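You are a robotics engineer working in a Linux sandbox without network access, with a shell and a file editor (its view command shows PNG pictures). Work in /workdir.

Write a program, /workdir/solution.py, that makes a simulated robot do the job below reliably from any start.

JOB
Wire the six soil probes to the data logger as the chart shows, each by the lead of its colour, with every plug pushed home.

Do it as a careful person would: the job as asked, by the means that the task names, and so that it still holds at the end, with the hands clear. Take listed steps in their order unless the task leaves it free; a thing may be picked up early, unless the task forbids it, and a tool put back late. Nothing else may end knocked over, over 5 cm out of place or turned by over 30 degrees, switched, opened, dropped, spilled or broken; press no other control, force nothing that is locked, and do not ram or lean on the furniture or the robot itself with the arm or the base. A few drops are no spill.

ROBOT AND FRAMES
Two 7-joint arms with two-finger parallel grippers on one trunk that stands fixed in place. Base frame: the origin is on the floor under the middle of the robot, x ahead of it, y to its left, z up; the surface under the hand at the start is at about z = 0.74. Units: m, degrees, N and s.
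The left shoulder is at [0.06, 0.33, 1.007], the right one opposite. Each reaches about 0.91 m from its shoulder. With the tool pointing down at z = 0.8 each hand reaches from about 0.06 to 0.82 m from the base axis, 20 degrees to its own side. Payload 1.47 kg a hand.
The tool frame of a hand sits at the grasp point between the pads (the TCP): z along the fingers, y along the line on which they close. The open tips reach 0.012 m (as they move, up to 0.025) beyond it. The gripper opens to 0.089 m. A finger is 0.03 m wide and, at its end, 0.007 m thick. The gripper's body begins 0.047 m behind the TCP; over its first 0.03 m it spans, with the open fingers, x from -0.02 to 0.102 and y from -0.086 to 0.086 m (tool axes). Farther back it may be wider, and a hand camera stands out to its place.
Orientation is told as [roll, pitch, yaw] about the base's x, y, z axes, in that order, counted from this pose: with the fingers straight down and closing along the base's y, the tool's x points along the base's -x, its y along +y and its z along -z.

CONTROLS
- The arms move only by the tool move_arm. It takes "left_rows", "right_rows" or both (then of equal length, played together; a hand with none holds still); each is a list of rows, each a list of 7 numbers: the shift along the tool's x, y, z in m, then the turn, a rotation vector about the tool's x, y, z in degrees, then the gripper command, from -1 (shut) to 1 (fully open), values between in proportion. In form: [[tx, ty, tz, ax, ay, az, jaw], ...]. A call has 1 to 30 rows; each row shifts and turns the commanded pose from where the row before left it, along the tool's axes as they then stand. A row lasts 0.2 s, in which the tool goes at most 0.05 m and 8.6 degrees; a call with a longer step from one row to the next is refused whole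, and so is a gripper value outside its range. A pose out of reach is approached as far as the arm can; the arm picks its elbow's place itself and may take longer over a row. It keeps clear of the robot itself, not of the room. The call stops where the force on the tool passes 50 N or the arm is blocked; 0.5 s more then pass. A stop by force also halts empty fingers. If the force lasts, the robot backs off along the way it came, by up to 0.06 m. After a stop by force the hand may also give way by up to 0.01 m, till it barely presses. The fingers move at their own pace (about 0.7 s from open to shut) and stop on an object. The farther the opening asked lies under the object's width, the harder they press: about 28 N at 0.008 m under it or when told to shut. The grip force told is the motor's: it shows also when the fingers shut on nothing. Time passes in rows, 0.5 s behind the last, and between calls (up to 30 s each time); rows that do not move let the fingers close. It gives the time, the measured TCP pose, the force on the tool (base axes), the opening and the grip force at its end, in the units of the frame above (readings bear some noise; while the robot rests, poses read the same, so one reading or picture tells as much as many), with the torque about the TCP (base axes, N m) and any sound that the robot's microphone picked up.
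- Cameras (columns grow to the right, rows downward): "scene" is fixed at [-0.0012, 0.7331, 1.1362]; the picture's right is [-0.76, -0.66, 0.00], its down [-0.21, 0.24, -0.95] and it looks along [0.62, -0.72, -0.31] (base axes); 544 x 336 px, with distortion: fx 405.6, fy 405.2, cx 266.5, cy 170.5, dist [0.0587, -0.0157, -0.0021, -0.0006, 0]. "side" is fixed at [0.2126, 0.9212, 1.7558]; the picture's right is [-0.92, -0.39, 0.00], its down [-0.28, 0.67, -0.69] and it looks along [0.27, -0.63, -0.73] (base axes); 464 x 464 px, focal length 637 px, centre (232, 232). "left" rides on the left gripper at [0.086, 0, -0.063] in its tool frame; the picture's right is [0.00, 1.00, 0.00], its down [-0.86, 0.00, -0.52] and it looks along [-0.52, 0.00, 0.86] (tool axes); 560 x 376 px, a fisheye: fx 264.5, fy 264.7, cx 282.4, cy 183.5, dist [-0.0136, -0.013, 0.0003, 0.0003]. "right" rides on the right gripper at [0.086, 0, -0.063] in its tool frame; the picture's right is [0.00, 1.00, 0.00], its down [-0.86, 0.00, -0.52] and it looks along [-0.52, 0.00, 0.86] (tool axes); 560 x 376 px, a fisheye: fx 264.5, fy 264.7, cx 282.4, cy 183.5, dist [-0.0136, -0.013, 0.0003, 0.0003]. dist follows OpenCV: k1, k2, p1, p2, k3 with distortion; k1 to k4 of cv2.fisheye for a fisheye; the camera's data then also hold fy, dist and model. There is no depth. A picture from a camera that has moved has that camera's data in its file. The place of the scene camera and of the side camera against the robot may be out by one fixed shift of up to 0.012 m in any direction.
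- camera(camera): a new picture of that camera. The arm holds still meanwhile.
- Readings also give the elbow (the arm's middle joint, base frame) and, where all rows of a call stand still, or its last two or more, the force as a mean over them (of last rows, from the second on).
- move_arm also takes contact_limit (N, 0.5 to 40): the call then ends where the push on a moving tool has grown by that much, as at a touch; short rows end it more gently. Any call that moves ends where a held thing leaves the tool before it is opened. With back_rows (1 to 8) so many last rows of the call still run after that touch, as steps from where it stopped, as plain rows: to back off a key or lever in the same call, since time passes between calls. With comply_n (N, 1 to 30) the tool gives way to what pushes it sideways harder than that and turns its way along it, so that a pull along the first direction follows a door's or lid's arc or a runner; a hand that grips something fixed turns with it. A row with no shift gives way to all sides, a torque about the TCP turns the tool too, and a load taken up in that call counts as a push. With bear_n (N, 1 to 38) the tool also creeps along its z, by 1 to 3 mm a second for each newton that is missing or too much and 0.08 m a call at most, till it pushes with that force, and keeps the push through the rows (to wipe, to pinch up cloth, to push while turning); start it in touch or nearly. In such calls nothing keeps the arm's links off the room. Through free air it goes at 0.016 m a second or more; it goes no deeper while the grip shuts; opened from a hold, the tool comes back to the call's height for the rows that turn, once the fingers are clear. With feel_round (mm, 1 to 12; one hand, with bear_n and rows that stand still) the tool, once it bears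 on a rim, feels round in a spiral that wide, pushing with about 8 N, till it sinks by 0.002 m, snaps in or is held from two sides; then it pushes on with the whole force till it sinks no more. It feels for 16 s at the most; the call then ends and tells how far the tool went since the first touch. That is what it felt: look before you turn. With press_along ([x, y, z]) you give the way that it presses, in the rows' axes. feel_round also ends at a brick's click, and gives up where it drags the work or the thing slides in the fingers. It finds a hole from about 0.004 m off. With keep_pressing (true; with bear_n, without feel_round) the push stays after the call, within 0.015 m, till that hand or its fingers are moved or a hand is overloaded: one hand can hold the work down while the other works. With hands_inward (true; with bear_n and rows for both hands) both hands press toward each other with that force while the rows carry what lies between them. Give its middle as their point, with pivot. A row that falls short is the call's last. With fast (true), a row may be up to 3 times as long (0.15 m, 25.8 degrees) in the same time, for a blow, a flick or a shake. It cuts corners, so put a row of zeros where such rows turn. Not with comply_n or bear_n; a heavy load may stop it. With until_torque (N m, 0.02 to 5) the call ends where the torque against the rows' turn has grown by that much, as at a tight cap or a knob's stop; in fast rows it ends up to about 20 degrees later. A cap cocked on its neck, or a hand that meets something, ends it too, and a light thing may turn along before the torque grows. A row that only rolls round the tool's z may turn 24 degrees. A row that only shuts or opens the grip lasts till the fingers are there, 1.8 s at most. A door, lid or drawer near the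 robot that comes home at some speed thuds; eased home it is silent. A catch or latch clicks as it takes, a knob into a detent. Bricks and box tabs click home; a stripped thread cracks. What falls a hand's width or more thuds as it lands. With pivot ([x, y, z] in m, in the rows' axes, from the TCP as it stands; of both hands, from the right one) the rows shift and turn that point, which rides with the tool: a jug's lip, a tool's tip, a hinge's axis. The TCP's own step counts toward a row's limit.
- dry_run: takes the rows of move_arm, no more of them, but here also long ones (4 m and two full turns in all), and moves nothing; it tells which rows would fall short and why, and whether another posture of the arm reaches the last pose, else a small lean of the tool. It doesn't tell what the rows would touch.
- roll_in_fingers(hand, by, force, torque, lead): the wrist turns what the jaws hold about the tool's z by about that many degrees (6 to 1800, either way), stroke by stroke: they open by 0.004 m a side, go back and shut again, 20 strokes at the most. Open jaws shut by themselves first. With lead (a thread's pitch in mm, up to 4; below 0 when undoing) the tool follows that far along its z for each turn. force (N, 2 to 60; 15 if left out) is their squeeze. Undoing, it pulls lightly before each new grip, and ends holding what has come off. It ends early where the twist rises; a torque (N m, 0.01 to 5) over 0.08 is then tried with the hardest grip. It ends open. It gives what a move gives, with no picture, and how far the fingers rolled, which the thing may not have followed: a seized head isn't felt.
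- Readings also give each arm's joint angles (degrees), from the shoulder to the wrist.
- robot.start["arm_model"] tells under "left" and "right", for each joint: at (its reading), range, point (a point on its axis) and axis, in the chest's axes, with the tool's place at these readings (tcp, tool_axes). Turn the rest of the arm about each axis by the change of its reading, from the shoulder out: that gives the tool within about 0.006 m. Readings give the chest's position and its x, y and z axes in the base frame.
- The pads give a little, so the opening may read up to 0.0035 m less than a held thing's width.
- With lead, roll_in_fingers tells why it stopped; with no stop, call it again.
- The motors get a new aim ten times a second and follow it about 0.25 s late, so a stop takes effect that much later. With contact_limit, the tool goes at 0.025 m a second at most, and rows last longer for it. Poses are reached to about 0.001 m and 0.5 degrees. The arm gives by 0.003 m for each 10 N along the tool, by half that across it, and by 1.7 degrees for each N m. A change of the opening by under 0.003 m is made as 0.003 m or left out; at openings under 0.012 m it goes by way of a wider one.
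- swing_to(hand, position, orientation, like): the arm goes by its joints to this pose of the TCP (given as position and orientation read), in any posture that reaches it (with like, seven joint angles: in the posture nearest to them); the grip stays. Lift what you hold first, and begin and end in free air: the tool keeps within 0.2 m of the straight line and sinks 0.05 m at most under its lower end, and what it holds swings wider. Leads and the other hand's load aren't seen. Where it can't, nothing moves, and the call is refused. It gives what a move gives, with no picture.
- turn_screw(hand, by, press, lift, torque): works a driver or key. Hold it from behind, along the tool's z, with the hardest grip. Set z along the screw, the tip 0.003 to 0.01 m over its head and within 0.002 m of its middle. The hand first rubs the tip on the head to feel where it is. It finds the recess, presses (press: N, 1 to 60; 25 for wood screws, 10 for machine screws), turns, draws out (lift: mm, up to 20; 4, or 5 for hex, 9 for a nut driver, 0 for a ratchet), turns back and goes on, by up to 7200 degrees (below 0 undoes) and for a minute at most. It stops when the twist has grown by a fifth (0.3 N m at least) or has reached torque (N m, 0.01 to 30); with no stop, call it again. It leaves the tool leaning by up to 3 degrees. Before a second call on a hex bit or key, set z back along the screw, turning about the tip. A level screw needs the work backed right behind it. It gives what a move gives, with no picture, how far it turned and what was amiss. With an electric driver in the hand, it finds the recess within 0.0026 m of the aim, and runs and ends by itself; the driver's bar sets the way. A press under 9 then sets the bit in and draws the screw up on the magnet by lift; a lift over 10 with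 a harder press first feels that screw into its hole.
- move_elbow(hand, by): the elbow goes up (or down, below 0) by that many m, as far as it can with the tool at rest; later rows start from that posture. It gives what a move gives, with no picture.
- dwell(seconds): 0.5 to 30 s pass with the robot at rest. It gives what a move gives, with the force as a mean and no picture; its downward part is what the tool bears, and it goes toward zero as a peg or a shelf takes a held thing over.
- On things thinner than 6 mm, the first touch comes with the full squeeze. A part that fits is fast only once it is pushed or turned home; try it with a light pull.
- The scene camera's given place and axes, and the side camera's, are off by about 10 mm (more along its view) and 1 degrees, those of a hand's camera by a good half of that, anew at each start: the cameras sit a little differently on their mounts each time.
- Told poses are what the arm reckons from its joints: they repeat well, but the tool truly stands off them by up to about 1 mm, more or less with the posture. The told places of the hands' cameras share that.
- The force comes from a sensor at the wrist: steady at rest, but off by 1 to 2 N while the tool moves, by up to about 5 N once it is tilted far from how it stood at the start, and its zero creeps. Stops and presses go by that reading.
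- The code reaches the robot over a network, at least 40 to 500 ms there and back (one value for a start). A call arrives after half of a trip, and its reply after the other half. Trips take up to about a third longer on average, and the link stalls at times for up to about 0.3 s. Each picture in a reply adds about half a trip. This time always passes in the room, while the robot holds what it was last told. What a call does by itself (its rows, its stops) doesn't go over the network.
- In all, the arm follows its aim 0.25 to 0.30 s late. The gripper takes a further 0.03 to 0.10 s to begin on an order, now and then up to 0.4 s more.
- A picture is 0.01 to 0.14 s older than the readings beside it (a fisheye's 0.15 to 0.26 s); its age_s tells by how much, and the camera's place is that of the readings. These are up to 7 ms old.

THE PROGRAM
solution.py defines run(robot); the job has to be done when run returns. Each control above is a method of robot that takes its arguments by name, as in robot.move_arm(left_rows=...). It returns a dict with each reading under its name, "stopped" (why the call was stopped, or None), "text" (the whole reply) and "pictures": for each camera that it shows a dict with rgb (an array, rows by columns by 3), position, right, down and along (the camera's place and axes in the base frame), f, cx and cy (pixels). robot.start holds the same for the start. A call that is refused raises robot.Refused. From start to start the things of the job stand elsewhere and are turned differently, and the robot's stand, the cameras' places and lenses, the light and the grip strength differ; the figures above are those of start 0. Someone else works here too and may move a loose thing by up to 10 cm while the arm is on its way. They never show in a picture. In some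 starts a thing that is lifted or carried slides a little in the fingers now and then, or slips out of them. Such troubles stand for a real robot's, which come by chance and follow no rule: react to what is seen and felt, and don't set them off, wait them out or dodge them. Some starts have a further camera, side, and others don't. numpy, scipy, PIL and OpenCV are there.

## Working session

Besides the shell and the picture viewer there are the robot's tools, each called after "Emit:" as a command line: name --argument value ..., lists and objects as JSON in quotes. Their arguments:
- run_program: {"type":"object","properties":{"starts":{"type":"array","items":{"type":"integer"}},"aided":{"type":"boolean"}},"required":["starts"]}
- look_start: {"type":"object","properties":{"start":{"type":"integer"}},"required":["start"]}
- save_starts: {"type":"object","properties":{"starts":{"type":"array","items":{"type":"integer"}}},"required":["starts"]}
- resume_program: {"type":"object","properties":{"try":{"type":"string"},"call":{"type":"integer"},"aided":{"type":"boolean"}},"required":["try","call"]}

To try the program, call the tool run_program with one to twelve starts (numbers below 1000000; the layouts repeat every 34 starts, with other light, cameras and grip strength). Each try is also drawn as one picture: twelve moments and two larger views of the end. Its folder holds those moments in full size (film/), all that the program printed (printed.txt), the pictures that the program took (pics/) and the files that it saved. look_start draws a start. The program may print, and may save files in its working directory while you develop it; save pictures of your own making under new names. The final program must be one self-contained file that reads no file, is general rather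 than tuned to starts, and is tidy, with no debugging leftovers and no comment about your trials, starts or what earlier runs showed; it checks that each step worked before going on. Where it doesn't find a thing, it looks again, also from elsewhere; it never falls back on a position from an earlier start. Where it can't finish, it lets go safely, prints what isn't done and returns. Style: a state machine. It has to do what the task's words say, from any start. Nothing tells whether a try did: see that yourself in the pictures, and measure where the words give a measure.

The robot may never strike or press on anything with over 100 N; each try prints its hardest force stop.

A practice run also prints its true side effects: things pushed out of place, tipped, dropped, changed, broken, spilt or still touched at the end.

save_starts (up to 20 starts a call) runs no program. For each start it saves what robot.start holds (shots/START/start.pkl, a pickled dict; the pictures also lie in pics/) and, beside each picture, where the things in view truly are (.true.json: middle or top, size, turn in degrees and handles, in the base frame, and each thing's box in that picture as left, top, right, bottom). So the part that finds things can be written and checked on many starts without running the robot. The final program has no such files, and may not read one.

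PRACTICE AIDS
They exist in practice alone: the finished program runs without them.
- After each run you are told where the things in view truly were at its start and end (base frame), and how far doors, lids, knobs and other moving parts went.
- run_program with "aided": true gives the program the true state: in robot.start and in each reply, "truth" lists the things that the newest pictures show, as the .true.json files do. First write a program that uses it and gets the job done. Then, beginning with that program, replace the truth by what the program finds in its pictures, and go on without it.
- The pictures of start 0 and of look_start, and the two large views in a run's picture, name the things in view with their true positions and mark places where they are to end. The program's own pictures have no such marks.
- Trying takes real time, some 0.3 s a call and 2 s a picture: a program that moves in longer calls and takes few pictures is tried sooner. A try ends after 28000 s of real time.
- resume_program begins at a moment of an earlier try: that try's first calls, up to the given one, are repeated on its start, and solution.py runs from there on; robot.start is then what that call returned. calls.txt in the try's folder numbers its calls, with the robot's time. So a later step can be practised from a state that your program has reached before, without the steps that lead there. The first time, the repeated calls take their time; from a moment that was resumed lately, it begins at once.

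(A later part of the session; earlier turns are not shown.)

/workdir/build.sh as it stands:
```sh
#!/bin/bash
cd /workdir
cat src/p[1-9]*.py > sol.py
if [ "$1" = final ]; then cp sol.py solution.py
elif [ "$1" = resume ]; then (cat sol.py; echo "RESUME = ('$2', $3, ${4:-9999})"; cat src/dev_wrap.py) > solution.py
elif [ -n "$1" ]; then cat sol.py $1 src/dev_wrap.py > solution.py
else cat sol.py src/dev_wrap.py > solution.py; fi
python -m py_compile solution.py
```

```bash
cd /workdir; sed -n 291,580p src/p7_job.py; cat src/dev_wrap.py
```

```text
    @property
    def box_is_astray(self):
        """Whether the box has been shifted or turned as far as it may be."""
        first = self.first_boxes[self.route.socket.box]
        return norm(self.box.centre - first.centre) > 0.04 or abs(self.box.yaw - first.yaw) > 22 * DEG

    @property
    def needs_holding(self):
        return self.route.socket.box == LOGGER and self.logger_slides and self.holder is None

    @property
    def snapped(self):
        """Whether the plug has been heard to snap home."""
        return any("snap" in arm.heard for arm in self.arms.values())

    def begin_socket(self):
        self.pokes, self.regrips = list(POKES), 0
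        for arm in self.arms.values():
            arm.heard = ""

    def pin(self):
        """The tip of the held plug."""
        return self.arm.place + hand_frame(self.arm.axes) @ self.held.tip

    def depth(self):
        """How deep the pin is in its socket, if the plug still sits in the fingers as it was gripped."""
        return (self.pin() - self.bench.place_of(self.route.socket)) @ self.box.inward

    def lookout(self):
        """The pose from which the hand sees the plug that it is to push on."""
        place, axes = self.route.pose
        return place + 0.045 * UP - 0.03 * self.box.inward, axes

    def carry(self):
        place, axes = self.socket_pose(-STANDOFF)
        self.haul(self.bench.carry_path(self.arm.pose, (place + 0.055 * UP, axes)))
        self.arm.play([], rest=2)
        return State.AIM

    def aim(self):
        self.begin_socket()
        return State.CARRY if self.track(self.route.socket.box)[0] > 0.012 else State.FEEL

    def feel(self):
        """Pokes for the hole, gently, and never so far that the fingers could reach the box."""
        arm, box = self.arm, self.box
        place, axes = self.socket_pose(-0.004)
        arm.move(self.socket_pose(-STANDOFF), (place, axes), rest=2, contact_limit=6)
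        self.unloaded = arm.force, arm.torque
        while self.pokes:
            self.check_hold()
            right, up = self.pokes.pop(0)
            start, arm.aim = place + right * box.across + up * UP, arm.pose
            arm.play(arm.steps((start, axes), (start + 0.012 * box.inward, axes), stride=0.001), contact_limit=6)
            if self.pin_is_caught():
                return State.PUSH
            arm.shift(-(self.depth() + 0.005) * box.inward)
        self.bench.missed_sockets.append((self.route.socket, *self.bench.stance))
        raise Trouble(f"the {self.held.colour} plug doesn't find its socket")

    def pin_is_caught(self):
        """A pin that is in the hole doesn't follow the hand sideways."""
        arm, box = self.arm, self.box
        outward, before = np.copysign(1, self.offset) * box.across, arm.force
        arm.play(arm.steps((arm.aim[0] - 0.0032 * outward - 0.0007 * box.inward, arm.aim[1]), stride=0.002), rest=2)
        load = arm.force - self.unloaded[0]
        return max(load @ outward, (arm.force - before) @ outward) > 1.5 + 0.15 * max(0, -load @ box.inward)

    def push(self):
        """Pushes till the plug snaps home. Twisted to and fro, it goes in with less force than would shift the box.

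        The farther a socket lies from its box's middle, the less force it takes to turn the box away.
        So the pin also bears down, and toward the middle.
        """
        arm, box = self.arm, self.box
        offset = 0 if self.holder else self.offset
        most, wanted = 16.5 - 45 * abs(offset), 40 * offset * box.across + 3 * UP
        forces, deepest = np.linspace(most - 2.5, most, 5), PIN_LENGTH + 0.001
        if self.needs_holding:
            forces, deepest = (4.5, 7, 9), SAFE_DEPTH
        least = self.depth() + 0.001
        for force in forces:
            self.check_hold()
            mouth = self.pin() - self.depth() * box.inward
            load = arm.force - self.unloaded[0]
            moment = arm.torque - self.unloaded[1] - np.cross(mouth - arm.place, load)
            shift, turn = (part - (part @ box.inward) * box.inward for part in ((load - wanted) / 3000, 8 * moment))
            arm.twist(mouth, box.inward, force - self.unloaded[0] @ box.inward, self.route.twist.swing,
                      np.clip(shift, -0.0015, 0.0015), np.clip(turn, -0.6, 0.6))
            if self.snapped:
                return State.RELEASE
            if self.regrips == 0 and self.depth() < min(least, 0.006):  # the pin has only caught on the socket's rim
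                arm.shift(-0.008 * box.inward)
                return State.FEEL
            if self.depth() > deepest or arm.gap < FIRM_GAP:
                break
        return State.REGRIP

    def regrip(self):
        """A plug that is slow to go in creeps back in the fingers, till they would touch the box."""
        bench, arm, socket = self.bench, self.arm, self.route.socket
        self.regrips += 1
        self.draw_back()
        socket.done, self.held = True, None
        moved, views = self.track(socket.box)
        self.logger_slides |= socket.box == LOGGER and moved > 0.0035
        if self.snapped:
            return State.RELEASE
        if bench.stuck(views, socket) is None and not bench.is_bare(views, socket):
            arm.shift(0.02 * (UP - self.box.inward), rest=3)
            views.append(arm.look())
        if bench.is_bare(views, socket):
            socket.done, self.searches = False, 0
            raise Trouble(f"the {socket.colour} plug has fallen off its socket")
        plug = bench.stuck(views, socket)
        if plug is None:
            raise Trouble(f"the {socket.colour} plug can't be seen in its socket")
        depth = (plug.tip - bench.place_of(socket)) @ self.box.inward
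        hangs = depth < 0.005
        if self.regrips > MOST_REGRIPS or self.box_is_astray:
            bench.missed_sockets.append((socket, *bench.stance))
            raise Trouble(f"the {socket.colour} plug doesn't go home")
        if self.holder and moved > 0.008:
            raise Trouble("the logger slides although it is held")
        if self.needs_holding and not hangs:
            return State.HOLD
        self.held = second_hold(socket, self.route.grip.lean)
        place, axes = self.socket_pose(depth)
        arm.move((place - 0.03 * axes[:, 2], axes), (place + 0.005 * hangs * axes[:, 2], axes), rest=2, contact_limit=4)
        self.unloaded, socket.done = (arm.force, arm.torque), False
        arm.set_gap(0)
        if hangs:
            raise Trouble(f"the {socket.colour} plug only hangs in its socket")
        if self.regrips % 3 == 0 and moved < 0.002 and not self.holder:
            raise Trouble(f"something keeps the {socket.colour} plug from going home")
        return State.PUSH

    def hold(self):
        """Once it has been shifted, the logger slides under the push. Then the other hand presses it on the table."""
        bench, socket = self.bench, self.route.socket
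        right, left = self.arms.values()
        route = bench.held_route(socket)
        if route is None:
            raise Trouble(f"the arms don't reach both the logger and the {socket.colour} plug in it")
        pusher, holder = (right, left) if route.arm is right else (left, right)
        self.route, bench.stance = route, (pusher, route.posture)
        touch, axes = bench.holding_pose(holder, route)
        above = holder.model.within_reach(touch - 0.05 * axes[:, 2] + 0.07 * UP, axes)
        over = {pusher: (route.posture, at_height(self.lookout()[0], TRAVEL_Z), route.pose[1]),
                holder: (ELBOW_UP[holder.hand], above, axes)}
        posture, place, turned = over[left]
        self.engage(left, posture, left.model.within_reach(place + [0, 0.2, 0], turned), turned)
        self.arm, self.holder = pusher, holder
        left.set_gap(GRIP_GAP)
        right.go(*over[right])
        right.set_gap(GRIP_GAP)
        left.move((place, turned), contact_limit=6)
        holder.set_gap(0)
        holder.move((touch + 0.015 * UP, axes), contact_limit=4)
        if not holder.feel_toward(touch - 0.006 * UP, 3, 0.002):
            raise Trouble("the fingers don't find the logger's top")
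        if not holder.bear_down(self.box.inward):
            raise Trouble("the fingers don't press the logger down")
        pusher.move(self.lookout(), rest=2)
        return State.REGRIP

    def free_the_logger(self):
        """Ends the holding. The left hand is parked and the right one stays at work."""
        if self.holder:
            right, left = self.arms.values()
            place, axes = self.holder.aim = self.holder.pose
            self.holder.play(self.holder.steps((place + 0.02 * UP, axes)))
            for arm in (right, left):
                arm.rise(spread=GRIP_GAP)
            left.move((left.model.within_reach(left.place + [0, 0.2, 0], left.axes), left.axes))
            left.park(parking(left.side, self.middle))
            self.arm, self.holder = right, None

    def draw_back(self):
        """Takes the fingers off a plug in a socket, to where the camera sees the box."""
        arm, inward = self.arm, self.box.inward
        if arm.jaw == -1:
            arm.set_gap(GRIP_GAP)
            place, axes = arm.aim = arm.pose
            arm.move((place - 0.003 * inward, axes), (place - 0.045 * axes[:, 2] - 0.023 * inward, axes), rest=2)

    def release(self):
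        socket = self.route.socket
        self.held, socket.done, socket.home, self.searches = None, True, True, 0
        self.bench.attempts[socket.colour] = 0
        self.draw_back()
        self.track(socket.box)
        self.free_the_logger()
        return State.PLAN

    # ------------------------------------------------------------ setbacks and the end

    def let_go(self):
        """Opens the fingers and takes the hands up into free air."""
        if self.arm.jaw == -1:
            self.arm.set_gap(GRIP_GAP)
        if self.held:
            self.held, self.searches = None, 0
        self.free_the_logger()
        self.arm.rise()

    def pull_out(self):
        """Draws the plug out of its socket. Returns whether it came along."""
        arm = self.arm
        return (not self.holder and arm.gap > EMPTY_GAP
                and arm.play(arm.steps(self.socket_pose(-2 * STANDOFF)), contact_limit=8) and arm.gap > EMPTY_GAP)

    def recover(self):
        """Lays down what the hand still holds, and looks at the table again."""
        bench, arm, route = self.bench, self.arm, self.route
        arm.aim = arm.pose
        if self.failed in (State.LOOK, State.RAKE, State.GRIP) or self.snagged:
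            bench.missed_places.append(fingertips(*route.pose))
        if self.held and arm.jaw == -1 and self.failed in (State.FEEL, State.PUSH, State.REGRIP) and not self.pull_out():
            return State.REGRIP
        if self.held and arm.jaw == -1 and arm.gap > EMPTY_GAP:
            if self.failed not in (State.PUT_DOWN, State.RECOVER) and not self.snagged:
                plug = Plug(route.plug.colour, at_height(arm.place, route.plug.middle[2]),
                            wrap(attitude_angles(arm.axes)[0] - route.grip.turn * DEG))
                relay = bench.relay_route([replace(route, plug=plug, pose=arm.pose)], route.socket)
                self.route = replace(route, spot=relay.spot if relay else route.plug)
                return State.PUT_DOWN
            arm.feel_toward(at_height(arm.place, bench.table_z + FINGER_DEPTH), 4, 0.003)
        self.let_go()
        if bench is None:
            return State.SURVEY
        bench.update(self.arm.look())
        return State.PLAN

    def inspect(self):
        """Looks whether every plug is still in its socket."""
        bench = self.bench
        for number in (0, 1, 2) if self.arm.hand == "left" else (2, 1, 0):
            box = bench.boxes[number]
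            arm = self.arm if number == LOGGER else self.arms["left" if number < LOGGER else "right"]
            place = at_height(box.middle - 0.11 * box.inward, TRAVEL_Z)
            axes = attitude(arm.model.azimuth(place) + arm.side * 45 * DEG, 20 * DEG)
            self.engage(arm, ELBOW_UP[arm.hand], arm.model.within_reach(place, axes), axes, rest=3)
            views = self.track(number)[1]
            for socket in bench.sockets:
                if socket.box == number and bench.is_bare(views, socket):
                    socket.done = socket.home = False
        return State.RETRY if all(socket.done for socket in bench.sockets) else State.PLAN

    def retry(self):
        """Goes back to a plug that sticks in its socket but was not heard to snap home."""
        bench = self.bench
        self.route = route = cheapest(bench.push_route(arm, socket) for socket in bench.sockets if not socket.home
                                      for arm in self.arms.values())
        if route is None or self.retries == MOST_RETRIES:
            return State.FINISH
        self.retries, bench.stance = self.retries + 1, (route.arm, route.posture)
        self.begin_socket()
        place, axes = self.lookout()
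        self.engage(route.arm, route.posture, at_height(place, TRAVEL_Z), axes)
        self.arm.set_gap(GRIP_GAP)
        self.arm.move((place, axes), rest=2)
        return State.REGRIP

    def finish(self):
        self.let_go()
        self.arm.park(parking(self.arm.side, self.middle))
        return State.REPORT

    def report(self):
        if self.bench is None:
            print("Not done: no probe is wired.")
        else:
            for socket in self.bench.sockets:
                if not socket.home:
                    print(f"Not done: the {socket.colour} plug is not home in its {self.bench.boxes[socket.box].kind}.")
        return State.END


def run(robot):
    job, state = Job(robot), State.SURVEY
    while state is not State.END:
        state = job.step(state)


# DEV ONLY
import pickle as _pickle, time as _time, contextlib as _ctx, traceback as _tb, sys as _sys
class _Logged:
    def __init__(s, robot):
        s._r = robot; s.start = robot.start; s.Refused = robot.Refused; s.log = []; s._keep('start', {}, robot.start)
    def _keep(s, name, k, r):
        c = dict(r); c['pictures'] = {h: {a: (cv2.imencode('.png', np.ascontiguousarray(b))[1] if a == 'rgb' else b) for a, b in p.items()} for h, p in (r.get('pictures') or {}).items() if h in HANDS}
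        s.log.append((name, k, c))
    def __getattr__(s, name):
        f = getattr(s._r, name)
        def call(**k):
            try: r = f(**k)
            except s._r.Refused as e:
                s.log.append((name, k, str(e))); print(f'  #{len(s.log)-1} {name} REFUSED {e}'); raise
            s._keep(name, k, r); n = len(s.log) - 1
            h = k.get('hand') or ('left' if 'left_rows' in k else 'right')
            if name == 'camera': print(f'  #{n} camera {k["camera"]}')
            elif name == 'dry_run': print(f'  #{n} dry', r['text'][:300].replace('\n', ' | '))
            else:
                extra = [l[:60] for l in r['text'].split('\n') if not l.startswith(('left_', 'right_', 'chest', 'time_s')) and 'joints allow' not in l]
                print(f'  #{n} {name[:5]} {h[0]} {len(k.get(h+"_rows", []))}', r[h+'_position'], r[h+'_orientation'], 'q', np.round(r[h+'_joint angles']).astype(int).tolist(), 'F', r[h+'_contact_force'], 'gap', r[h+'_finger_gap'], 't', r['time_s'], '>> ' + ' | '.join(extra) if extra else '')
            return r
        return call
import os as _os, zlib as _zlib, io as _io
class _P(_pickle.Pickler):
    def persistent_id(s, o):
        if isinstance(o, _Logged): return 'robot'
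        if isinstance(o, dict) and 'left_position' in o: return 'readings'
        if isinstance(o, np.ndarray) and o.dtype == float and o.ndim == 3 and o.shape[1] > 200: return ('points', o[0, 0].copy(), o.shape)
        if isinstance(o, State): return ('state', o.name)
        if isinstance(o, type) and o.__module__ == Job.__module__: return ('class', o.__name__)
class _U(_pickle.Unpickler):
    def persistent_load(s, p):
        if p == 'robot': return s.robot
        if p == 'readings': return s.readings
        if p[0] == 'state': return State[p[1]]
        if p[0] == 'class': return globals()[p[1]]
        return grid(p[1], heading(0), heading(np.pi / 2), np.arange(p[2][1]) * MAP_STEP, np.arange(p[2][0]) * MAP_STEP)
def _snap(job, state):
    _os.makedirs('snap', exist_ok=True); b = _io.BytesIO(); _P(b).dump((job, state, list((k, v) for k, v in job.arm.readings.items() if k != 'pictures')))
    open(f'snap/{len(job.arm.robot.log) - 1}.pkl', 'wb').write(_zlib.compress(b.getvalue(), 1))
def _unsnap(robot, run, call):
    u = _U(_io.BytesIO(_zlib.decompress(open(f'/workdir/runs/{run}/snap/{call}.pkl', 'rb').read()))); u.robot = robot; u.readings = {}
    job, state, items = u.load(); u.readings.update(items)
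    b = job.bench; job.__dict__.setdefault('logger_slides', False); job.__dict__.setdefault('retries', 0); job.__dict__.setdefault('looks', 0); job.__dict__.setdefault('pokes', list(POKES))
    for a in job.arms.values(): a.__dict__.setdefault('jammed', False); a.__dict__.setdefault('free_force', np.zeros(3))
    if b and not hasattr(b, 'all_stances'):
        b.all_stances = [(arm, posture) for arm in b.arms.values() for posture in (ELBOW_UP[arm.hand], ELBOW_IN)]; b.known_twists = {}
        for p in [*sum(b.loose.values(), []), *([job.route.plug, job.route.spot] if job.route else [])]:
            if p is not None: p.clutter = np.r_[np.zeros(len(PLUG_SPAN) - len(p.clutter)), p.clutter]
    return job, state
_step = Job.step
def _logged_step(s, state):
    r = s.route; t = _time.process_time(); np.set_printoptions(precision=4, suppress=True, linewidth=200)
    d = ''
    if state.name in ('LOOK', 'GRIP', 'RAKE') and r:
        p = r.plug; d = f"{p.colour} {p.middle} yaw {p.yaw/DEG:.0f} sc {p.score:.2f} c {r.cost:.2f} > {r.socket.box}.{r.socket.number} {r.arm.hand} sw {r.posture.swivel/DEG:.0f} grip {r.grip and tuple(vars(r.grip).values())} roll {r.twist and str(r.twist.roll)+'/'+str(r.twist.swing)}" + ('' if r.spot is None else f" spot {r.spot.middle} {r.spot.yaw/DEG:.0f}")
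    if state.name == 'PLAN': d = ' '.join(f'[{b.middle[0]:.4f} {b.middle[1]:.4f} {b.middle[2]:.4f} {b.yaw/DEG:.1f}]' for b in s.bench.boxes)
    print(' ==', state.name, d, f'(cpu {t:.0f})')
    global _job; _job = s
    _snap(s, state)
    return _step(s, state)
Job.step = _logged_step
_caught, _twist, _stuck, _track = Job.pin_is_caught, Arm.twist, Bench.stuck, Job.track
def _pin(s):
    global _job; _job = s
    d, b, o = s.depth(), s.arm.force, np.copysign(1, s.offset) * s.box.across; r = _caught(s); f = s.arm.force
    print('  depth', d, (f - b) @ o, (f - s.unloaded[0]) @ o, (s.unloaded[0] - f) @ s.box.inward); return r
def _tw(s, point, along, force, *a):
    _twist(s, point, along, force, *a); j = _job
    print('  push', force, j.depth() * 1000, (s.force - j.unloaded[0]) @ np.column_stack([j.box.inward, j.box.across, UP]))
def _st(s, view, socket):
    p = _stuck(s, view, socket); print('  seen', socket.box, socket.number, p and f'{1000 * (p.middle - s.seated(socket).middle) @ s.boxes[socket.box].inward:.1f} {p.score:.2f}'); return p
def _tr(s, n):
    global _job; _job = s
    r = _track(s, n); print('  moved', r[0]); return r
Job.pin_is_caught, Arm.twist, Bench.stuck, Job.track = _pin, _tw, _st, _tr
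_run = run
if 'RESUME' in globals():
    def _run(robot):
        job, state = _unsnap(robot, *RESUME[:2]); robot.log += [robot.log[0]] * RESUME[1]; n = 0
        while state is not State.END and n < RESUME[2]: state = job.step(state); n += 1
def run(robot):
    r = _Logged(robot); t = _time.time()
    with open('out.txt', 'w', buffering=1) as f, _ctx.redirect_stdout(f):
        try: _run(r)
        except Exception: _tb.print_exc(file=f)
    _pickle.dump(r.log, open('log.pkl', 'wb'))
    L = [l for l in open('out.txt') if not l.startswith(' ')]
    print(''.join(l for l in L if not l.startswith('Not done'))[-400:], sum(l.startswith('Not done') for l in L), 'not done', len(r.log), 'calls', round(_time.time() - t), 's')
```

```bash
cd /workdir; ls runs/087_start117 runs/087_start117/film; python t_names.py; ./build.sh; python sl.py 087_start117
```

```text
runs/087_start117:
calls.txt
film
film.png
log.pkl
out.txt
pics
printed.txt
snap
solution.py

runs/087_start117/film:
00_0s.png
01_47s.png
02_115s.png
03_162s.png
04_264s.png
05_410s.png
06_631s.png
07_825s.png
08_1024s.png
09_1207s.png
10_1484s.png
11_1755s.png
undefined set()
unknown attrs {'swing_to', 'camera', 'Refused', 'move_arm'}
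unused set()
long []
boxes [(0.701, 0.27, 3.4), (0.718, -0.003, 6.6), (0.712, -0.271, -2.0)]
44 red 0.503,0.162,-51 c0.25 >0.0 l10 (0,0,18,0,0) relay
72 red 0.552,0.222,-43 c0.02 >0.0 l-60 (7,0,9,0,0) d1.4(0.2|1) d4.0(3.9|0) 8.6 9.6 12.1 SNAP 14.6
118 blue 0.504,-0.155,94 c0.03 >2.0 r-60 (7,0,9,0,0) r7/12 d4.5(2.3|3) 9.8 10.4 SNAP 14.6
152 white 0.557,-0.081,72 c0.03 >2.1 r-60 (7,0,9,0,0) d5.7(3.5|4) 13.1 SNAP 15.8
185 purple 0.671,-0.066,86 c0.17 >2.2 r-60 (0,-12,9,0,0) relay
212 purple 0.598,-0.037,89 c0.02 >2.2 r-60 (7,0,9,0,0) d6.3(4.2|1) 11.4 12.0 SNAP 16.0
249 green 0.649,0.012,-89 c0.09 >0.2 l-60 (7,7,9,0,0) r-7/12 !258 GRIP: the green plug is not held well enough to be pushed
274 green 0.574,-0.039,-92 c0.04 >0.2 l-60 (7,0,9,0,0) r-7/12 d6.8(4.2|-3) 10.6 SNAP 14.5
310 yellow 0.523,0.034,-93 c0.03 >0.1 l-60 (7,0,9,0,0) d5.4(3.5|5) 12.8 SNAP 14.9
345 blue 0.550,-0.136,109 c0.04 >1.2 l10 (7,-7,9,0,0) r-7/12 !354 GRIP: the blue plug is not held well enough to be pushed
370 blue 0.571,-0.094,94 c0.02 >1.2 l10 (7,0,9,0,0) r-7/12 d1.2(0.1|0) d4.4(4.2|2) 12.7 SNAP 14.5
407 yellow 0.557,0.040,-87 c0.15 >1.0 l10 (0,0,9,0,0) relay
434 yellow 0.578,-0.036,-141 c0.15 >1.0 l10 (0,0,9,0,0) relay
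461 red 0.535,0.177,-76 c0.15 >1.1 l10 (0,0,9,0,0) relay
488 red 0.548,0.018,-173 c0.15 >1.1 l10 (0,0,9,0,0) relay
515 red 0.557,-0.050,-146 c0.15 >1.1 l10 (0,0,9,0,0) relay
542 red 0.611,-0.049,141 c0.10 >1.1 l10 (3,0,9,0,0) d4.8(5.2|3) 10.5 SNAP 15.0
575 white 0.583,-0.126,83 c0.05 >1.5 l10 (7,-7,9,0,0) r-26/6 d2.4(0.4|1) d4.9(2.6|1) 10.5 11.3 11.7 SNAP 16.3
617 yellow 0.560,-0.092,-136 c0.14 >1.0 l-60 (12,0,9,0,0) r-20/12 d5.8(3.6|5) 10.6 11.3 SNAP 15.4
654 purple 0.604,-0.100,102 c0.03 >1.4 r-60 (7,0,9,0,0) r14/12 d5.7(4.2|3) 10.9 13.8 SNAP 15.7
690 green 0.579,0.050,-88 c0.15 >1.3 r-25 (0,0,9,0,0) relay
716 green 0.546,-0.004,-179 c0.04 >1.3 l10 (7,0,9,0,0) r-14/12 d5.3(5.4|1) 11.2 SNAP 15.1 INSPECT @0.1 @1.4 @0.4 @1.2 @1.0 @0.6 @1.5 @1.0 @1.4 @0.6 @0.8 @1.1 FINISH
```

Emit:
run_program --starts '[119,120,121,122,123,124,125,126,127,128,129,130]'

```text
start 119: the program ran to its end; ended at 1720 s after 789 calls; force stops 0; side effects: none; picture: runs/088_start119/film.png
truly, at the start (base frame, m): probe lead middle [0.503, 0.333, 0.744]; probe plug middle [0.42, 0.195, 0.746], turned 164.0 degrees; probe plug middle [0.467, 0.174, 0.747], turned 165.0 degrees; probe lead middle [0.503, 0.215, 0.743]; probe plug middle [0.513, 0.055, 0.746], turned -169.0 degrees; probe plug middle [0.551, 0.061, 0.746], turned -170.0 degrees; probe lead middle [0.613, 0.324, 0.742]; probe plug middle [0.576, 0.167, 0.746], turned 164.0 degrees; probe plug middle [0.614, 0.163, 0.746], turned 4.0 degrees; probe lead middle [0.411, -0.231, 0.742]; probe plug middle [0.433, -0.071, 0.746], turned -14.0 degrees; probe plug middle [0.47, -0.081, 0.746], turned -15.0 degrees; probe lead middle [0.523, -0.234, 0.742]; probe plug middle [0.509, -0.074, 0.746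], turned 5.0 degrees; probe plug middle [0.547, -0.075, 0.746], turned 171.0 degrees; probe lead middle [0.585, -0.201, 0.742]
truly, at the end (base frame, m): probe lead middle [0.533, 0.257, 0.759]; probe plug middle [0.668, 0.385, 0.785], turned -86.0 degrees; probe plug middle [0.643, 0.12, 0.785], turned 93.0 degrees; probe lead middle [0.514, 0.24, 0.756]; probe plug middle [0.641, 0.164, 0.785], turned -87.0 degrees; probe plug middle [0.676, 0.316, 0.785], turned 98.0 degrees; probe lead middle [0.534, 0.146, 0.756]; probe plug middle [0.646, 0.03, 0.785], turned 94.0 degrees; probe plug middle [0.685, 0.246, 0.785], turned 99.0 degrees; probe lead middle [0.545, -0.082, 0.764]; probe plug middle [0.692, -0.14, 0.785], turned 72.0 degrees; probe plug middle [0.645, 0.074, 0.785], turned -86.0 degrees; probe lead middle [0.512, -0.14, 0.763]; probe plug middle [0.651, -0.06, 0.785], turned -86.0 degrees; probe plug middle [0.673, -0.207, 0.785], turned 73.0 degrees; probe lead middle [0.562, -0.164, 0.765]
GRIP: the blue plug is not held well enough to be pushed
GRIP: the blue plug is not held well enough to be pushed
GRIP: the green plug is not held well enough to be pushed
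GRIP: the fingers don't get the red plug alone
GRIP: the blue plug is not held well enough to be pushed
GRIP: the white plug is not held well enough to be pushed
 0 not done 790 calls 1279 s

start 120: the program ran to its end; ended at 1520 s after 633 calls; force stops 0; side effects: none; picture: runs/088_start120/film.png
truly, at the start (base frame, m): probe lead middle [0.336, 0.215, 0.742]; probe plug middle [0.339, 0.055, 0.746], turned 178.0 degrees; probe plug middle [0.377, 0.06, 0.746], turned 18.0 degrees; probe lead middle [0.46, 0.358, 0.742]; probe plug middle [0.422, 0.201, 0.746], turned 154.0 degrees; probe plug middle [0.46, 0.197, 0.746], turned 13.0 degrees; probe lead middle [0.502, 0.259, 0.742]; probe plug middle [0.439, 0.114, 0.746], turned 146.0 degrees; probe plug middle [0.474, 0.099, 0.746], turned -15.0 degrees; probe lead middle [0.375, -0.2, 0.742]; probe plug middle [0.346, -0.042, 0.746], turned 37.0 degrees; probe plug middle [0.384, -0.039, 0.746], turned 148.0 degrees; probe lead middle [0.426, -0.151, 0.742]; probe plug middle [0.414, 0.004, 0.746], turned 164.0 degrees; probe plug middle [0.452, 0.01, 0.746], turned -11.0 degrees; probe lead middle [0.497, -0.24, 0.742]
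truly, at the end (base frame, m): probe lead middle [0.426, 0.231, 0.761]; probe plug middle [0.54, 0.388, 0.785], turned 157.0 degrees; probe plug middle [0.555, 0.117, 0.785], turned 105.0 degrees; probe lead middle [0.407, 0.25, 0.756]; probe plug middle [0.548, 0.162, 0.785], turned 103.0 degrees; probe plug middle [0.565, 0.323, 0.785], turned -75.0 degrees; probe lead middle [0.44, 0.165, 0.759]; probe plug middle [0.568, 0.028, 0.785], turned 100.0 degrees; probe plug middle [0.587, 0.257, 0.785], turned 112.0 degrees; probe lead middle [0.438, -0.055, 0.759]; probe plug middle [0.581, -0.159, 0.785], turned 79.0 degrees; probe plug middle [0.562, 0.073, 0.785], turned 96.0 degrees; probe lead middle [0.441, -0.118, 0.762]; probe plug middle [0.569, -0.228, 0.785], turned -79.0 degrees; probe plug middle [0.583, -0.061, 0.785], turned -80.0 degrees; probe lead middle [0.445, -0.15, 0.758]
GRIP: the yellow plug is not held well enough to be pushed
GRIP: the fingers don't get the yellow plug alone
GRIP: the fingers don't get the yellow plug alone
GRIP: the fingers don't get the yellow plug alone
 0 not done 634 calls 1099 s

start 121: the program ran to its end; ended at 1271 s after 560 calls; force stops 0; side effects: none; picture: runs/088_start121/film.png
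truly, at the start (base frame, m): probe lead middle [0.415, 0.341, 0.743]; probe plug middle [0.392, 0.181, 0.746], turned 169.0 degrees; probe plug middle [0.43, 0.18, 0.746], turned 3.0 degrees; probe lead middle [0.442, 0.17, 0.742]; probe plug middle [0.44, 0.01, 0.746], turned 103.0 degrees; probe plug middle [0.477, 0.013, 0.746], turned 117.0 degrees; probe lead middle [0.579, 0.28, 0.742]; probe plug middle [0.528, 0.128, 0.746], turned 158.0 degrees; probe plug middle [0.566, 0.12, 0.746], turned -2.0 degrees; probe lead middle [0.467, -0.294, 0.744]; probe plug middle [0.391, -0.154, 0.746], turned 174.0 degrees; probe plug middle [0.425, -0.137, 0.746], turned -161.0 degrees; probe lead middle [0.448, -0.3, 0.744]; probe plug middle [0.474, -0.139, 0.747], turned -173.0 degrees; probe plug middle [0.51, -0.154, 0.746], turned 172.0 degrees; probe lead middle [0.561, -0.168, 0.742]
truly, at the end (base frame, m): probe lead middle [0.506, 0.196, 0.76]; probe plug middle [0.629, 0.341, 0.785], turned -98.0 degrees; probe plug middle [0.63, 0.058, 0.785], turned 90.0 degrees; probe lead middle [0.49, 0.187, 0.758]; probe plug middle [0.634, 0.271, 0.785], turned -95.0 degrees; probe plug middle [0.631, 0.102, 0.785], turned 92.0 degrees; probe lead middle [0.503, 0.088, 0.767]; probe plug middle [0.64, 0.201, 0.785], turned 98.0 degrees; probe plug middle [0.629, -0.033, 0.785], turned 89.0 degrees; probe lead middle [0.556, -0.166, 0.776]; probe plug middle [0.631, -0.208, 0.785], turned 88.0 degrees; probe plug middle [0.629, 0.012, 0.785], turned 89.0 degrees; probe lead middle [0.484, -0.208, 0.761]; probe plug middle [0.63, -0.278, 0.785], turned 88.0 degrees; probe plug middle [0.625, -0.123, 0.785], turned -90.0 degrees; probe lead middle [0.507, -0.213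, 0.759]
GRIP: the fingers don't get the purple plug alone
GRIP: the fingers don't get the purple plug alone
 0 not done 561 calls 998 s

start 122: the program ran to its end; ended at 1566 s after 736 calls; force stops 0; side effects: none; picture: runs/088_start122/film.png
truly, at the start (base frame, m): probe lead middle [0.301, 0.294, 0.74]; probe plug middle [0.321, 0.134, 0.746], turned -166.0 degrees; probe plug middle [0.357, 0.143, 0.746], turned -166.0 degrees; probe lead middle [0.497, 0.145, 0.743]; probe plug middle [0.399, 0.018, 0.746], turned 150.0 degrees; probe plug middle [0.432, -0.001, 0.746], turned -34.0 degrees; probe lead middle [0.47, 0.164, 0.744]; probe plug middle [0.509, 0.01, 0.747], turned -97.0 degrees; probe plug middle [0.553, 0.024, 0.746], turned 25.0 degrees; probe lead middle [0.321, -0.293, 0.742]; probe plug middle [0.351, -0.135, 0.746], turned -16.0 degrees; probe plug middle [0.387, -0.146, 0.746], turned -15.0 degrees; probe lead middle [0.545, -0.339, 0.742]; probe plug middle [0.514, -0.181, 0.746], turned 12.0 degrees; probe plug middle [0.552, -0.178, 0.746], turned 172.0 degrees; probe lead middle [0.508, -0.269, 0.743]
truly, at the end (base frame, m): probe lead middle [0.455, 0.213, 0.758]; probe plug middle [0.568, 0.353, 0.785], turned -93.0 degrees; probe plug middle [0.575, 0.067, 0.785], turned 92.0 degrees; probe lead middle [0.518, 0.211, 0.754]; probe plug middle [0.575, 0.111, 0.785], turned -91.0 degrees; probe plug middle [0.564, 0.283, 0.785], turned 87.0 degrees; probe lead middle [0.505, 0.154, 0.76]; probe plug middle [0.561, 0.213, 0.785], turned 88.0 degrees; probe plug middle [0.576, -0.023, 0.785], turned 96.0 degrees; probe lead middle [0.455, -0.132, 0.759]; probe plug middle [0.581, -0.196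, 0.785], turned -76.0 degrees; probe plug middle [0.576, 0.021, 0.785], turned 31.0 degrees; probe lead middle [0.428, -0.197, 0.757]; probe plug middle [0.578, -0.114, 0.785], turned 95.0 degrees; probe plug middle [0.579, -0.266, 0.785], turned -89.0 degrees; probe lead middle [0.456, -0.2, 0.761]
GRIP: the white plug is not where it was
GRIP: the green plug is not held well enough to be pushed
GRIP: the fingers don't get the white plug alone
GRIP: the white plug is not held well enough to be pushed
 0 not done 737 calls 1148 s

start 123: the program ran to its end; ended at 1583 s after 723 calls; force stops 0; side effects: none; picture: runs/088_start123/film.png
truly, at the start (base frame, m): probe lead middle [0.393, 0.256, 0.743]; probe plug middle [0.326, 0.107, 0.747], turned 88.0 degrees; probe plug middle [0.364, 0.101, 0.747], turned -17.0 degrees; probe lead middle [0.443, 0.278, 0.744]; probe plug middle [0.405, 0.123, 0.746], turned 164.0 degrees; probe plug middle [0.443, 0.118, 0.746], turned -180.0 degrees; probe lead middle [0.5, 0.3, 0.742]; probe plug middle [0.492, 0.141, 0.746], turned -173.0 degrees; probe plug middle [0.531, 0.142, 0.746], turned 27.0 degrees; probe lead middle [0.29, -0.135, 0.732]; probe plug middle [0.329, 0.02, 0.746], turned -24.0 degrees; probe plug middle [0.364, 0.005, 0.746], turned -24.0 degrees; probe lead middle [0.426, -0.246, 0.743]; probe plug middle [0.404, -0.086, 0.746], turned 28.0 degrees; probe plug middle [0.441, -0.086, 0.747], turned -123.0 degrees; probe lead middle [0.475, -0.121, 0.743]
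truly, at the end (base frame, m): probe lead middle [0.446, 0.237, 0.757]; probe plug middle [0.552, 0.38, 0.785], turned -101.0 degrees; probe plug middle [0.569, 0.113, 0.785], turned -93.0 degrees; probe lead middle [0.419, 0.218, 0.758]; probe plug middle [0.553, 0.31, 0.785], turned 101.0 degrees; probe plug middle [0.568, 0.158, 0.785], turned -90.0 degrees; probe lead middle [0.417, 0.157, 0.759]; probe plug middle [0.57, 0.023, 0.785], turned 94.0 degrees; probe plug middle [0.553, 0.24, 0.785], turned 105.0 degrees; probe lead middle [0.424, -0.036, 0.757]; probe plug middle [0.546, -0.152, 0.785], turned -94.0 degrees; probe plug middle [0.57, 0.068, 0.785], turned -86.0 degrees; probe lead middle [0.415, -0.132, 0.757]; probe plug middle [0.542, -0.222, 0.785], turned -56.0 degrees; probe plug middle [0.572, -0.066, 0.785], turned -89.0 degrees; probe lead middle [0.488, -0.187, 0.762]
GRIP: the hand with the green plug is held back
 0 not done 724 calls 1144 s

start 124: the program ran to its end; ended at 1497 s after 597 calls; force stops 0; side effects: none; picture: runs/088_start124/film.png
truly, at the start (base frame, m): probe lead middle [0.344, 0.364, 0.742]; probe plug middle [0.329, 0.204, 0.746], turned 171.0 degrees; probe plug middle [0.367, 0.204, 0.746], turned 11.0 degrees; probe lead middle [0.461, 0.261, 0.742]; probe plug middle [0.43, 0.103, 0.746], turned 166.0 degrees; probe plug middle [0.468, 0.1, 0.746], turned 6.0 degrees; probe lead middle [0.537, 0.372, 0.742]; probe plug middle [0.504, 0.214, 0.746], turned 165.0 degrees; probe plug middle [0.542, 0.211, 0.746], turned 5.0 degrees; probe lead middle [0.365, -0.09, 0.742]; probe plug middle [0.317, 0.064, 0.746], turned 18.0 degrees; probe plug middle [0.355, 0.071, 0.746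], turned -177.0 degrees; probe lead middle [0.496, -0.147, 0.744]; probe plug middle [0.418, -0.006, 0.746], turned 20.0 degrees; probe plug middle [0.453, 0.008, 0.747], turned 0.0 degrees; probe lead middle [0.493, -0.103, 0.744]
truly, at the end (base frame, m): probe lead middle [0.468, 0.303, 0.76]; probe plug middle [0.595, 0.442, 0.785], turned -126.0 degrees; probe plug middle [0.592, 0.166, 0.785], turned 95.0 degrees; probe lead middle [0.44, 0.307, 0.756]; probe plug middle [0.591, 0.211, 0.785], turned -92.0 degrees; probe plug middle [0.59, 0.372, 0.785], turned 95.0 degrees; probe lead middle [0.476, 0.213, 0.76]; probe plug middle [0.586, 0.302, 0.785], turned -114.0 degrees; probe plug middle [0.594, 0.076, 0.785], turned 94.0 degrees; probe lead middle [0.443, 0.001, 0.756]; probe plug middle [0.544, -0.107, 0.785], turned -53.0 degrees; probe plug middle [0.593, 0.121, 0.785], turned 86.0 degrees; probe lead middle [0.512, -0.118, 0.765]; probe plug middle [0.596, -0.013, 0.785], turned -90.0 degrees; probe plug middle [0.547, -0.177, 0.785], turned -91.0 degrees; probe lead middle [0.512, -0.14, 0.758]
GRIP: the purple plug is not held well enough to be pushed
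GRIP: the green plug is not held well enough to be pushed
 0 not done 598 calls 1035 s

start 125: the program ran to its end; ended at 1556 s after 665 calls; force stops 0; side effects: none; picture: runs/088_start125/film.png
truly, at the start (base frame, m): probe lead middle [0.48, 0.316, 0.742]; probe plug middle [0.422, 0.166, 0.746], turned 155.0 degrees; probe plug middle [0.459, 0.157, 0.746], turned -4.0 degrees; probe lead middle [0.549, 0.259, 0.742]; probe plug middle [0.523, 0.1, 0.746], turned 157.0 degrees; probe plug middle [0.561, 0.099, 0.746], turned 17.0 degrees; probe lead middle [0.613, 0.332, 0.742]; probe plug middle [0.578, 0.18, 0.746], turned 151.0 degrees; probe plug middle [0.614, 0.17, 0.746], turned -5.0 degrees; probe lead middle [0.411, -0.221, 0.742]; probe plug middle [0.434, -0.062, 0.746], turned -15.0 degrees; probe plug middle [0.471, -0.072, 0.746], turned -15.0 degrees; probe lead middle [0.497, -0.143, 0.742]; probe plug middle [0.517, 0.016, 0.746], turned 9.0 degrees; probe plug middle [0.554, 0.007, 0.746], turned 142.0 degrees; probe lead middle [0.614, -0.095, 0.742]
truly, at the end (base frame, m): probe lead middle [0.543, 0.274, 0.763]; probe plug middle [0.64, 0.441, 0.785], turned 106.0 degrees; probe plug middle [0.653, 0.166, 0.785], turned 97.0 degrees; probe lead middle [0.498, 0.279, 0.757]; probe plug middle [0.649, 0.21, 0.785], turned 113.0 degrees; probe plug middle [0.652, 0.372, 0.785], turned 104.0 degrees; probe lead middle [0.528, 0.222, 0.76]; probe plug middle [0.663, 0.076, 0.785], turned 119.0 degrees; probe plug middle [0.662, 0.303, 0.785], turned 101.0 degrees; probe lead middle [0.541, -0.037, 0.76]; probe plug middle [0.657, -0.095, 0.785], turned 88.0 degrees; probe plug middle [0.658, 0.121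, 0.785], turned 93.0 degrees; probe lead middle [0.513, -0.083, 0.757]; probe plug middle [0.673, -0.013, 0.785], turned -83.0 degrees; probe plug middle [0.658, -0.165, 0.785], turned 87.0 degrees; probe lead middle [0.602, -0.114, 0.764]
GRIP: the left arm was stopped on its way
 0 not done 666 calls 1098 s

start 126: the program ran to its end; ended at 1434 s after 555 calls; force stops 0; side effects: none; picture: runs/088_start126/film.png
truly, at the start (base frame, m): probe lead middle [0.478, 0.267, 0.742]; probe plug middle [0.441, 0.11, 0.746], turned 163.0 degrees; probe plug middle [0.479, 0.106, 0.746], turned 4.0 degrees; probe lead middle [0.556, 0.275, 0.744]; probe plug middle [0.522, 0.116, 0.746], turned 176.0 degrees; probe plug middle [0.561, 0.116, 0.746], turned 177.0 degrees; probe lead middle [0.604, 0.309, 0.742]; probe plug middle [0.594, 0.15, 0.746], turned 1.0 degrees; probe plug middle [0.632, 0.15, 0.746], turned 171.0 degrees; probe lead middle [0.432, -0.247, 0.742]; probe plug middle [0.422, -0.087, 0.746], turned 4.0 degrees; probe plug middle [0.46, -0.089, 0.746], turned 169.0 degrees; probe lead middle [0.515, -0.192, 0.742]; probe plug middle [0.505, -0.031, 0.746], turned 4.0 degrees; probe plug middle [0.543, -0.034, 0.746], turned 169.0 degrees; probe lead middle [0.626, -0.13, 0.742]
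truly, at the end (base frame, m): probe lead middle [0.566, 0.261, 0.758]; probe plug middle [0.683, 0.403, 0.785], turned 95.0 degrees; probe plug middle [0.695, 0.118, 0.785], turned 89.0 degrees; probe lead middle [0.565, 0.227, 0.767]; probe plug middle [0.677, 0.333, 0.785], turned 87.0 degrees; probe plug middle [0.697, 0.162, 0.785], turned 89.0 degrees; probe lead middle [0.544, 0.136, 0.756]; probe plug middle [0.693, 0.028, 0.785], turned 89.0 degrees; probe plug middle [0.67, 0.263, 0.785], turned 93.0 degrees; probe lead middle [0.593, -0.077, 0.773]; probe plug middle [0.69, -0.151, 0.785], turned 73.0 degrees; probe plug middle [0.695, 0.072, 0.785], turned 89.0 degrees; probe lead middle [0.558, -0.08, 0.759]; probe plug middle [0.69, -0.062, 0.785], turned -91.0 degrees; probe plug middle [0.672, -0.218, 0.785], turned 74.0 degrees; probe lead middle [0.609, -0.15, 0.766]
 0 not done 556 calls 1014 s

start 127: the program ran to its end; ended at 1449 s after 704 calls; force stops 0; side effects: none; picture: runs/088_start127/film.png
truly, at the start (base frame, m): probe lead middle [0.442, 0.325, 0.743]; probe plug middle [0.404, 0.168, 0.746], turned 170.0 degrees; probe plug middle [0.441, 0.166, 0.746], turned -179.0 degrees; probe lead middle [0.45, 0.186, 0.742]; probe plug middle [0.441, 0.026, 0.746], turned 106.0 degrees; probe plug middle [0.479, 0.028, 0.746], turned 39.0 degrees; probe lead middle [0.565, 0.286, 0.742]; probe plug middle [0.56, 0.127, 0.746], turned 170.0 degrees; probe plug middle [0.598, 0.127, 0.746], turned 10.0 degrees; probe lead middle [0.435, -0.29, 0.743]; probe plug middle [0.389, -0.132, 0.746], turned -171.0 degrees; probe plug middle [0.431, -0.133, 0.746], turned 7.0 degrees; probe lead middle [0.585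, -0.154, 0.744]; probe plug middle [0.565, 0.003, 0.746], turned 4.0 degrees; probe plug middle [0.603, 0.004, 0.746], turned 178.0 degrees; probe lead middle [0.543, -0.245, 0.742]
truly, at the end (base frame, m): probe lead middle [0.486, 0.186, 0.758]; probe plug middle [0.583, 0.335, 0.785], turned 124.0 degrees; probe plug middle [0.639, 0.074, 0.785], turned 90.0 degrees; probe lead middle [0.474, 0.163, 0.759]; probe plug middle [0.593, 0.266, 0.785], turned 107.0 degrees; probe plug middle [0.64, 0.119, 0.785], turned -91.0 degrees; probe lead middle [0.507, 0.087, 0.757]; probe plug middle [0.636, -0.016, 0.785], turned 91.0 degrees; probe plug middle [0.602, 0.196, 0.785], turned 102.0 degrees; probe lead middle [0.53, -0.136, 0.757]; probe plug middle [0.625, -0.192, 0.785], turned 77.0 degrees; probe plug middle [0.637, 0.029, 0.785], turned -82.0 degrees; probe lead middle [0.567, -0.224, 0.753]; probe plug middle [0.633, -0.106, 0.785], turned -89.0 degrees; probe plug middle [0.613, -0.261, 0.785], turned -102.0 degrees; probe lead middle [0.547, -0.229, 0.758]
GRIP: the fingers don't get the white plug alone
GRIP: the red plug is not held well enough to be pushed
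GRIP: the fingers don't get the purple plug alone
 0 not done 705 calls 1088 s

start 128: the program ran to its end; ended at 1603 s after 711 calls; force stops 0; side effects: none; picture: runs/088_start128/film.png
truly, at the start (base frame, m): probe lead middle [0.376, 0.366, 0.742]; probe plug middle [0.332, 0.211, 0.746], turned 161.0 degrees; probe plug middle [0.37, 0.205, 0.746], turned 1.0 degrees; probe lead middle [0.464, 0.403, 0.742]; probe plug middle [0.425, 0.247, 0.746], turned 163.0 degrees; probe plug middle [0.463, 0.242, 0.746], turned 3.0 degrees; probe lead middle [0.537, 0.308, 0.742]; probe plug middle [0.501, 0.17, 0.746], turned 36.0 degrees; probe plug middle [0.532, 0.148, 0.746], turned 23.0 degrees; probe lead middle [0.372, -0.18, 0.743]; probe plug middle [0.337, -0.017, 0.746], turned 9.0 degrees; probe plug middle [0.356, -0.029, 0.746], turned 6.0 degrees; probe lead middle [0.401, -0.108, 0.746]; probe plug middle [0.413, 0.04, 0.747], turned -6.0 degrees; probe plug middle [0.445, 0.051, 0.746], turned -16.0 degrees; probe lead middle [0.532, -0.195, 0.742]
truly, at the end (base frame, m): probe lead middle [0.437, 0.293, 0.758]; probe plug middle [0.537, 0.441, 0.785], turned -122.0 degrees; probe plug middle [0.582, 0.17, 0.785], turned -90.0 degrees; probe lead middle [0.427, 0.252, 0.765]; probe plug middle [0.542, 0.372, 0.785], turned 125.0 degrees; probe plug middle [0.58, 0.214, 0.785], turned 88.0 degrees; probe lead middle [0.441, 0.174, 0.754]; probe plug middle [0.587, 0.08, 0.785], turned -95.0 degrees; probe plug middle [0.545, 0.302, 0.785], turned -89.0 degrees; probe lead middle [0.455, 0.007, 0.759]; probe plug middle [0.596, -0.098, 0.785], turned -83.0 degrees; probe plug middle [0.585, 0.124, 0.785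], turned -7.0 degrees; probe lead middle [0.451, -0.089, 0.76]; probe plug middle [0.591, -0.01, 0.785], turned 173.0 degrees; probe plug middle [0.598, -0.168, 0.785], turned 96.0 degrees; probe lead middle [0.472, -0.105, 0.759]
GRIP: the fingers don't get the yellow plug alone
 0 not done 712 calls 1159 s

start 129: the program ran to its end; ended at 1413 s after 644 calls; force stops 0; side effects: none; picture: runs/088_start129/film.png
truly, at the start (base frame, m): probe lead middle [0.461, 0.352, 0.742]; probe plug middle [0.38, 0.214, 0.746], turned 152.0 degrees; probe plug middle [0.415, 0.198, 0.746], turned 17.0 degrees; probe lead middle [0.361, 0.198, 0.739]; probe plug middle [0.428, 0.056, 0.746], turned -149.0 degrees; probe plug middle [0.461, 0.076, 0.746], turned -149.0 degrees; probe lead middle [0.528, 0.216, 0.742]; probe plug middle [0.542, 0.055, 0.746], turned 142.0 degrees; probe plug middle [0.579, 0.063, 0.746], turned 64.0 degrees; probe lead middle [0.387, -0.188, 0.742]; probe plug middle [0.377, -0.028, 0.746], turned 4.0 degrees; probe plug middle [0.415, -0.03, 0.746], turned 169.0 degrees; probe lead middle [0.479, -0.238, 0.742]; probe plug middle [0.465, -0.078, 0.746], turned 5.0 degrees; probe plug middle [0.503, -0.079, 0.746], turned 171.0 degrees; probe lead middle [0.578, -0.186, 0.742]
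truly, at the end (base frame, m): probe lead middle [0.492, 0.242, 0.757]; probe plug middle [0.598, 0.396, 0.785], turned -95.0 degrees; probe plug middle [0.623, 0.117, 0.785], turned 94.0 degrees; probe lead middle [0.481, 0.221, 0.763]; probe plug middle [0.605, 0.326, 0.785], turned 97.0 degrees; probe plug middle [0.622, 0.162, 0.785], turned 91.0 degrees; probe lead middle [0.473, 0.163, 0.758]; probe plug middle [0.623, 0.028, 0.785], turned 93.0 degrees; probe plug middle [0.612, 0.256, 0.785], turned -103.0 degrees; probe lead middle [0.522, -0.125, 0.761]; probe plug middle [0.599, -0.161, 0.785], turned -67.0 degrees; probe plug middle [0.623, 0.072, 0.785], turned 91.0 degrees; probe lead middle [0.473, -0.184, 0.757]; probe plug middle [0.623, -0.063, 0.785], turned -89.0 degrees; probe plug middle [0.607, -0.23, 0.785], turned -79.0 degrees; probe lead middle [0.551, -0.18, 0.759]
GRIP: the green plug is not held well enough to be pushed
GRIP: the green plug is not held well enough to be pushed
 0 not done 645 calls 1010 s

start 130: the program ran to its end; ended at 1446 s after 684 calls; force stops 0; side effects: none; picture: runs/088_start130/film.png
truly, at the start (base frame, m): probe lead middle [0.384, 0.294, 0.742]; probe plug middle [0.322, 0.145, 0.746], turned 106.0 degrees; probe plug middle [0.359, 0.135, 0.746], turned 44.0 degrees; probe lead middle [0.469, 0.392, 0.743]; probe plug middle [0.404, 0.242, 0.746], turned 102.0 degrees; probe plug middle [0.437, 0.238, 0.747], turned -94.0 degrees; probe lead middle [0.481, 0.266, 0.743]; probe plug middle [0.454, 0.107, 0.746], turned 170.0 degrees; probe plug middle [0.491, 0.107, 0.746], turned 178.0 degrees; probe lead middle [0.379, -0.203, 0.742]; probe plug middle [0.341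, -0.042, 0.746], turned -173.0 degrees; probe plug middle [0.377, -0.047, 0.746], turned 5.0 degrees; probe lead middle [0.453, -0.131, 0.744]; probe plug middle [0.414, 0.021, 0.746], turned 12.0 degrees; probe plug middle [0.452, 0.034, 0.746], turned 0.0 degrees; probe lead middle [0.493, -0.149, 0.742]
truly, at the end (base frame, m): probe lead middle [0.436, 0.301, 0.763]; probe plug middle [0.545, 0.444, 0.785], turned 99.0 degrees; probe plug middle [0.548, 0.157, 0.785], turned 96.0 degrees; probe lead middle [0.404, 0.282, 0.757]; probe plug middle [0.548, 0.374, 0.785], turned 99.0 degrees; probe plug middle [0.546, 0.201, 0.785], turned 97.0 degrees; probe lead middle [0.421, 0.182, 0.759]; probe plug middle [0.554, 0.067, 0.785], turned -89.0 degrees; probe plug middle [0.55, 0.304, 0.785], turned -90.0 degrees; probe lead middle [0.484, -0.073, 0.774]; probe plug middle [0.588, -0.104, 0.785], turned 82.0 degrees; probe plug middle [0.552, 0.111, 0.785], turned 94.0 degrees; probe lead middle [0.477, -0.138, 0.764]; probe plug middle [0.558, -0.023, 0.785], turned -83.0 degrees; probe plug middle [0.579, -0.173, 0.785], turned -92.0 degrees; probe lead middle [0.515, -0.13, 0.761]
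GRIP: the purple plug is not held well enough to be pushed
PUT_DOWN: the hand with the purple plug is held back
GRIP: the yellow plug is not held well enough to be pushed
 0 not done 685 calls 1112 s
```

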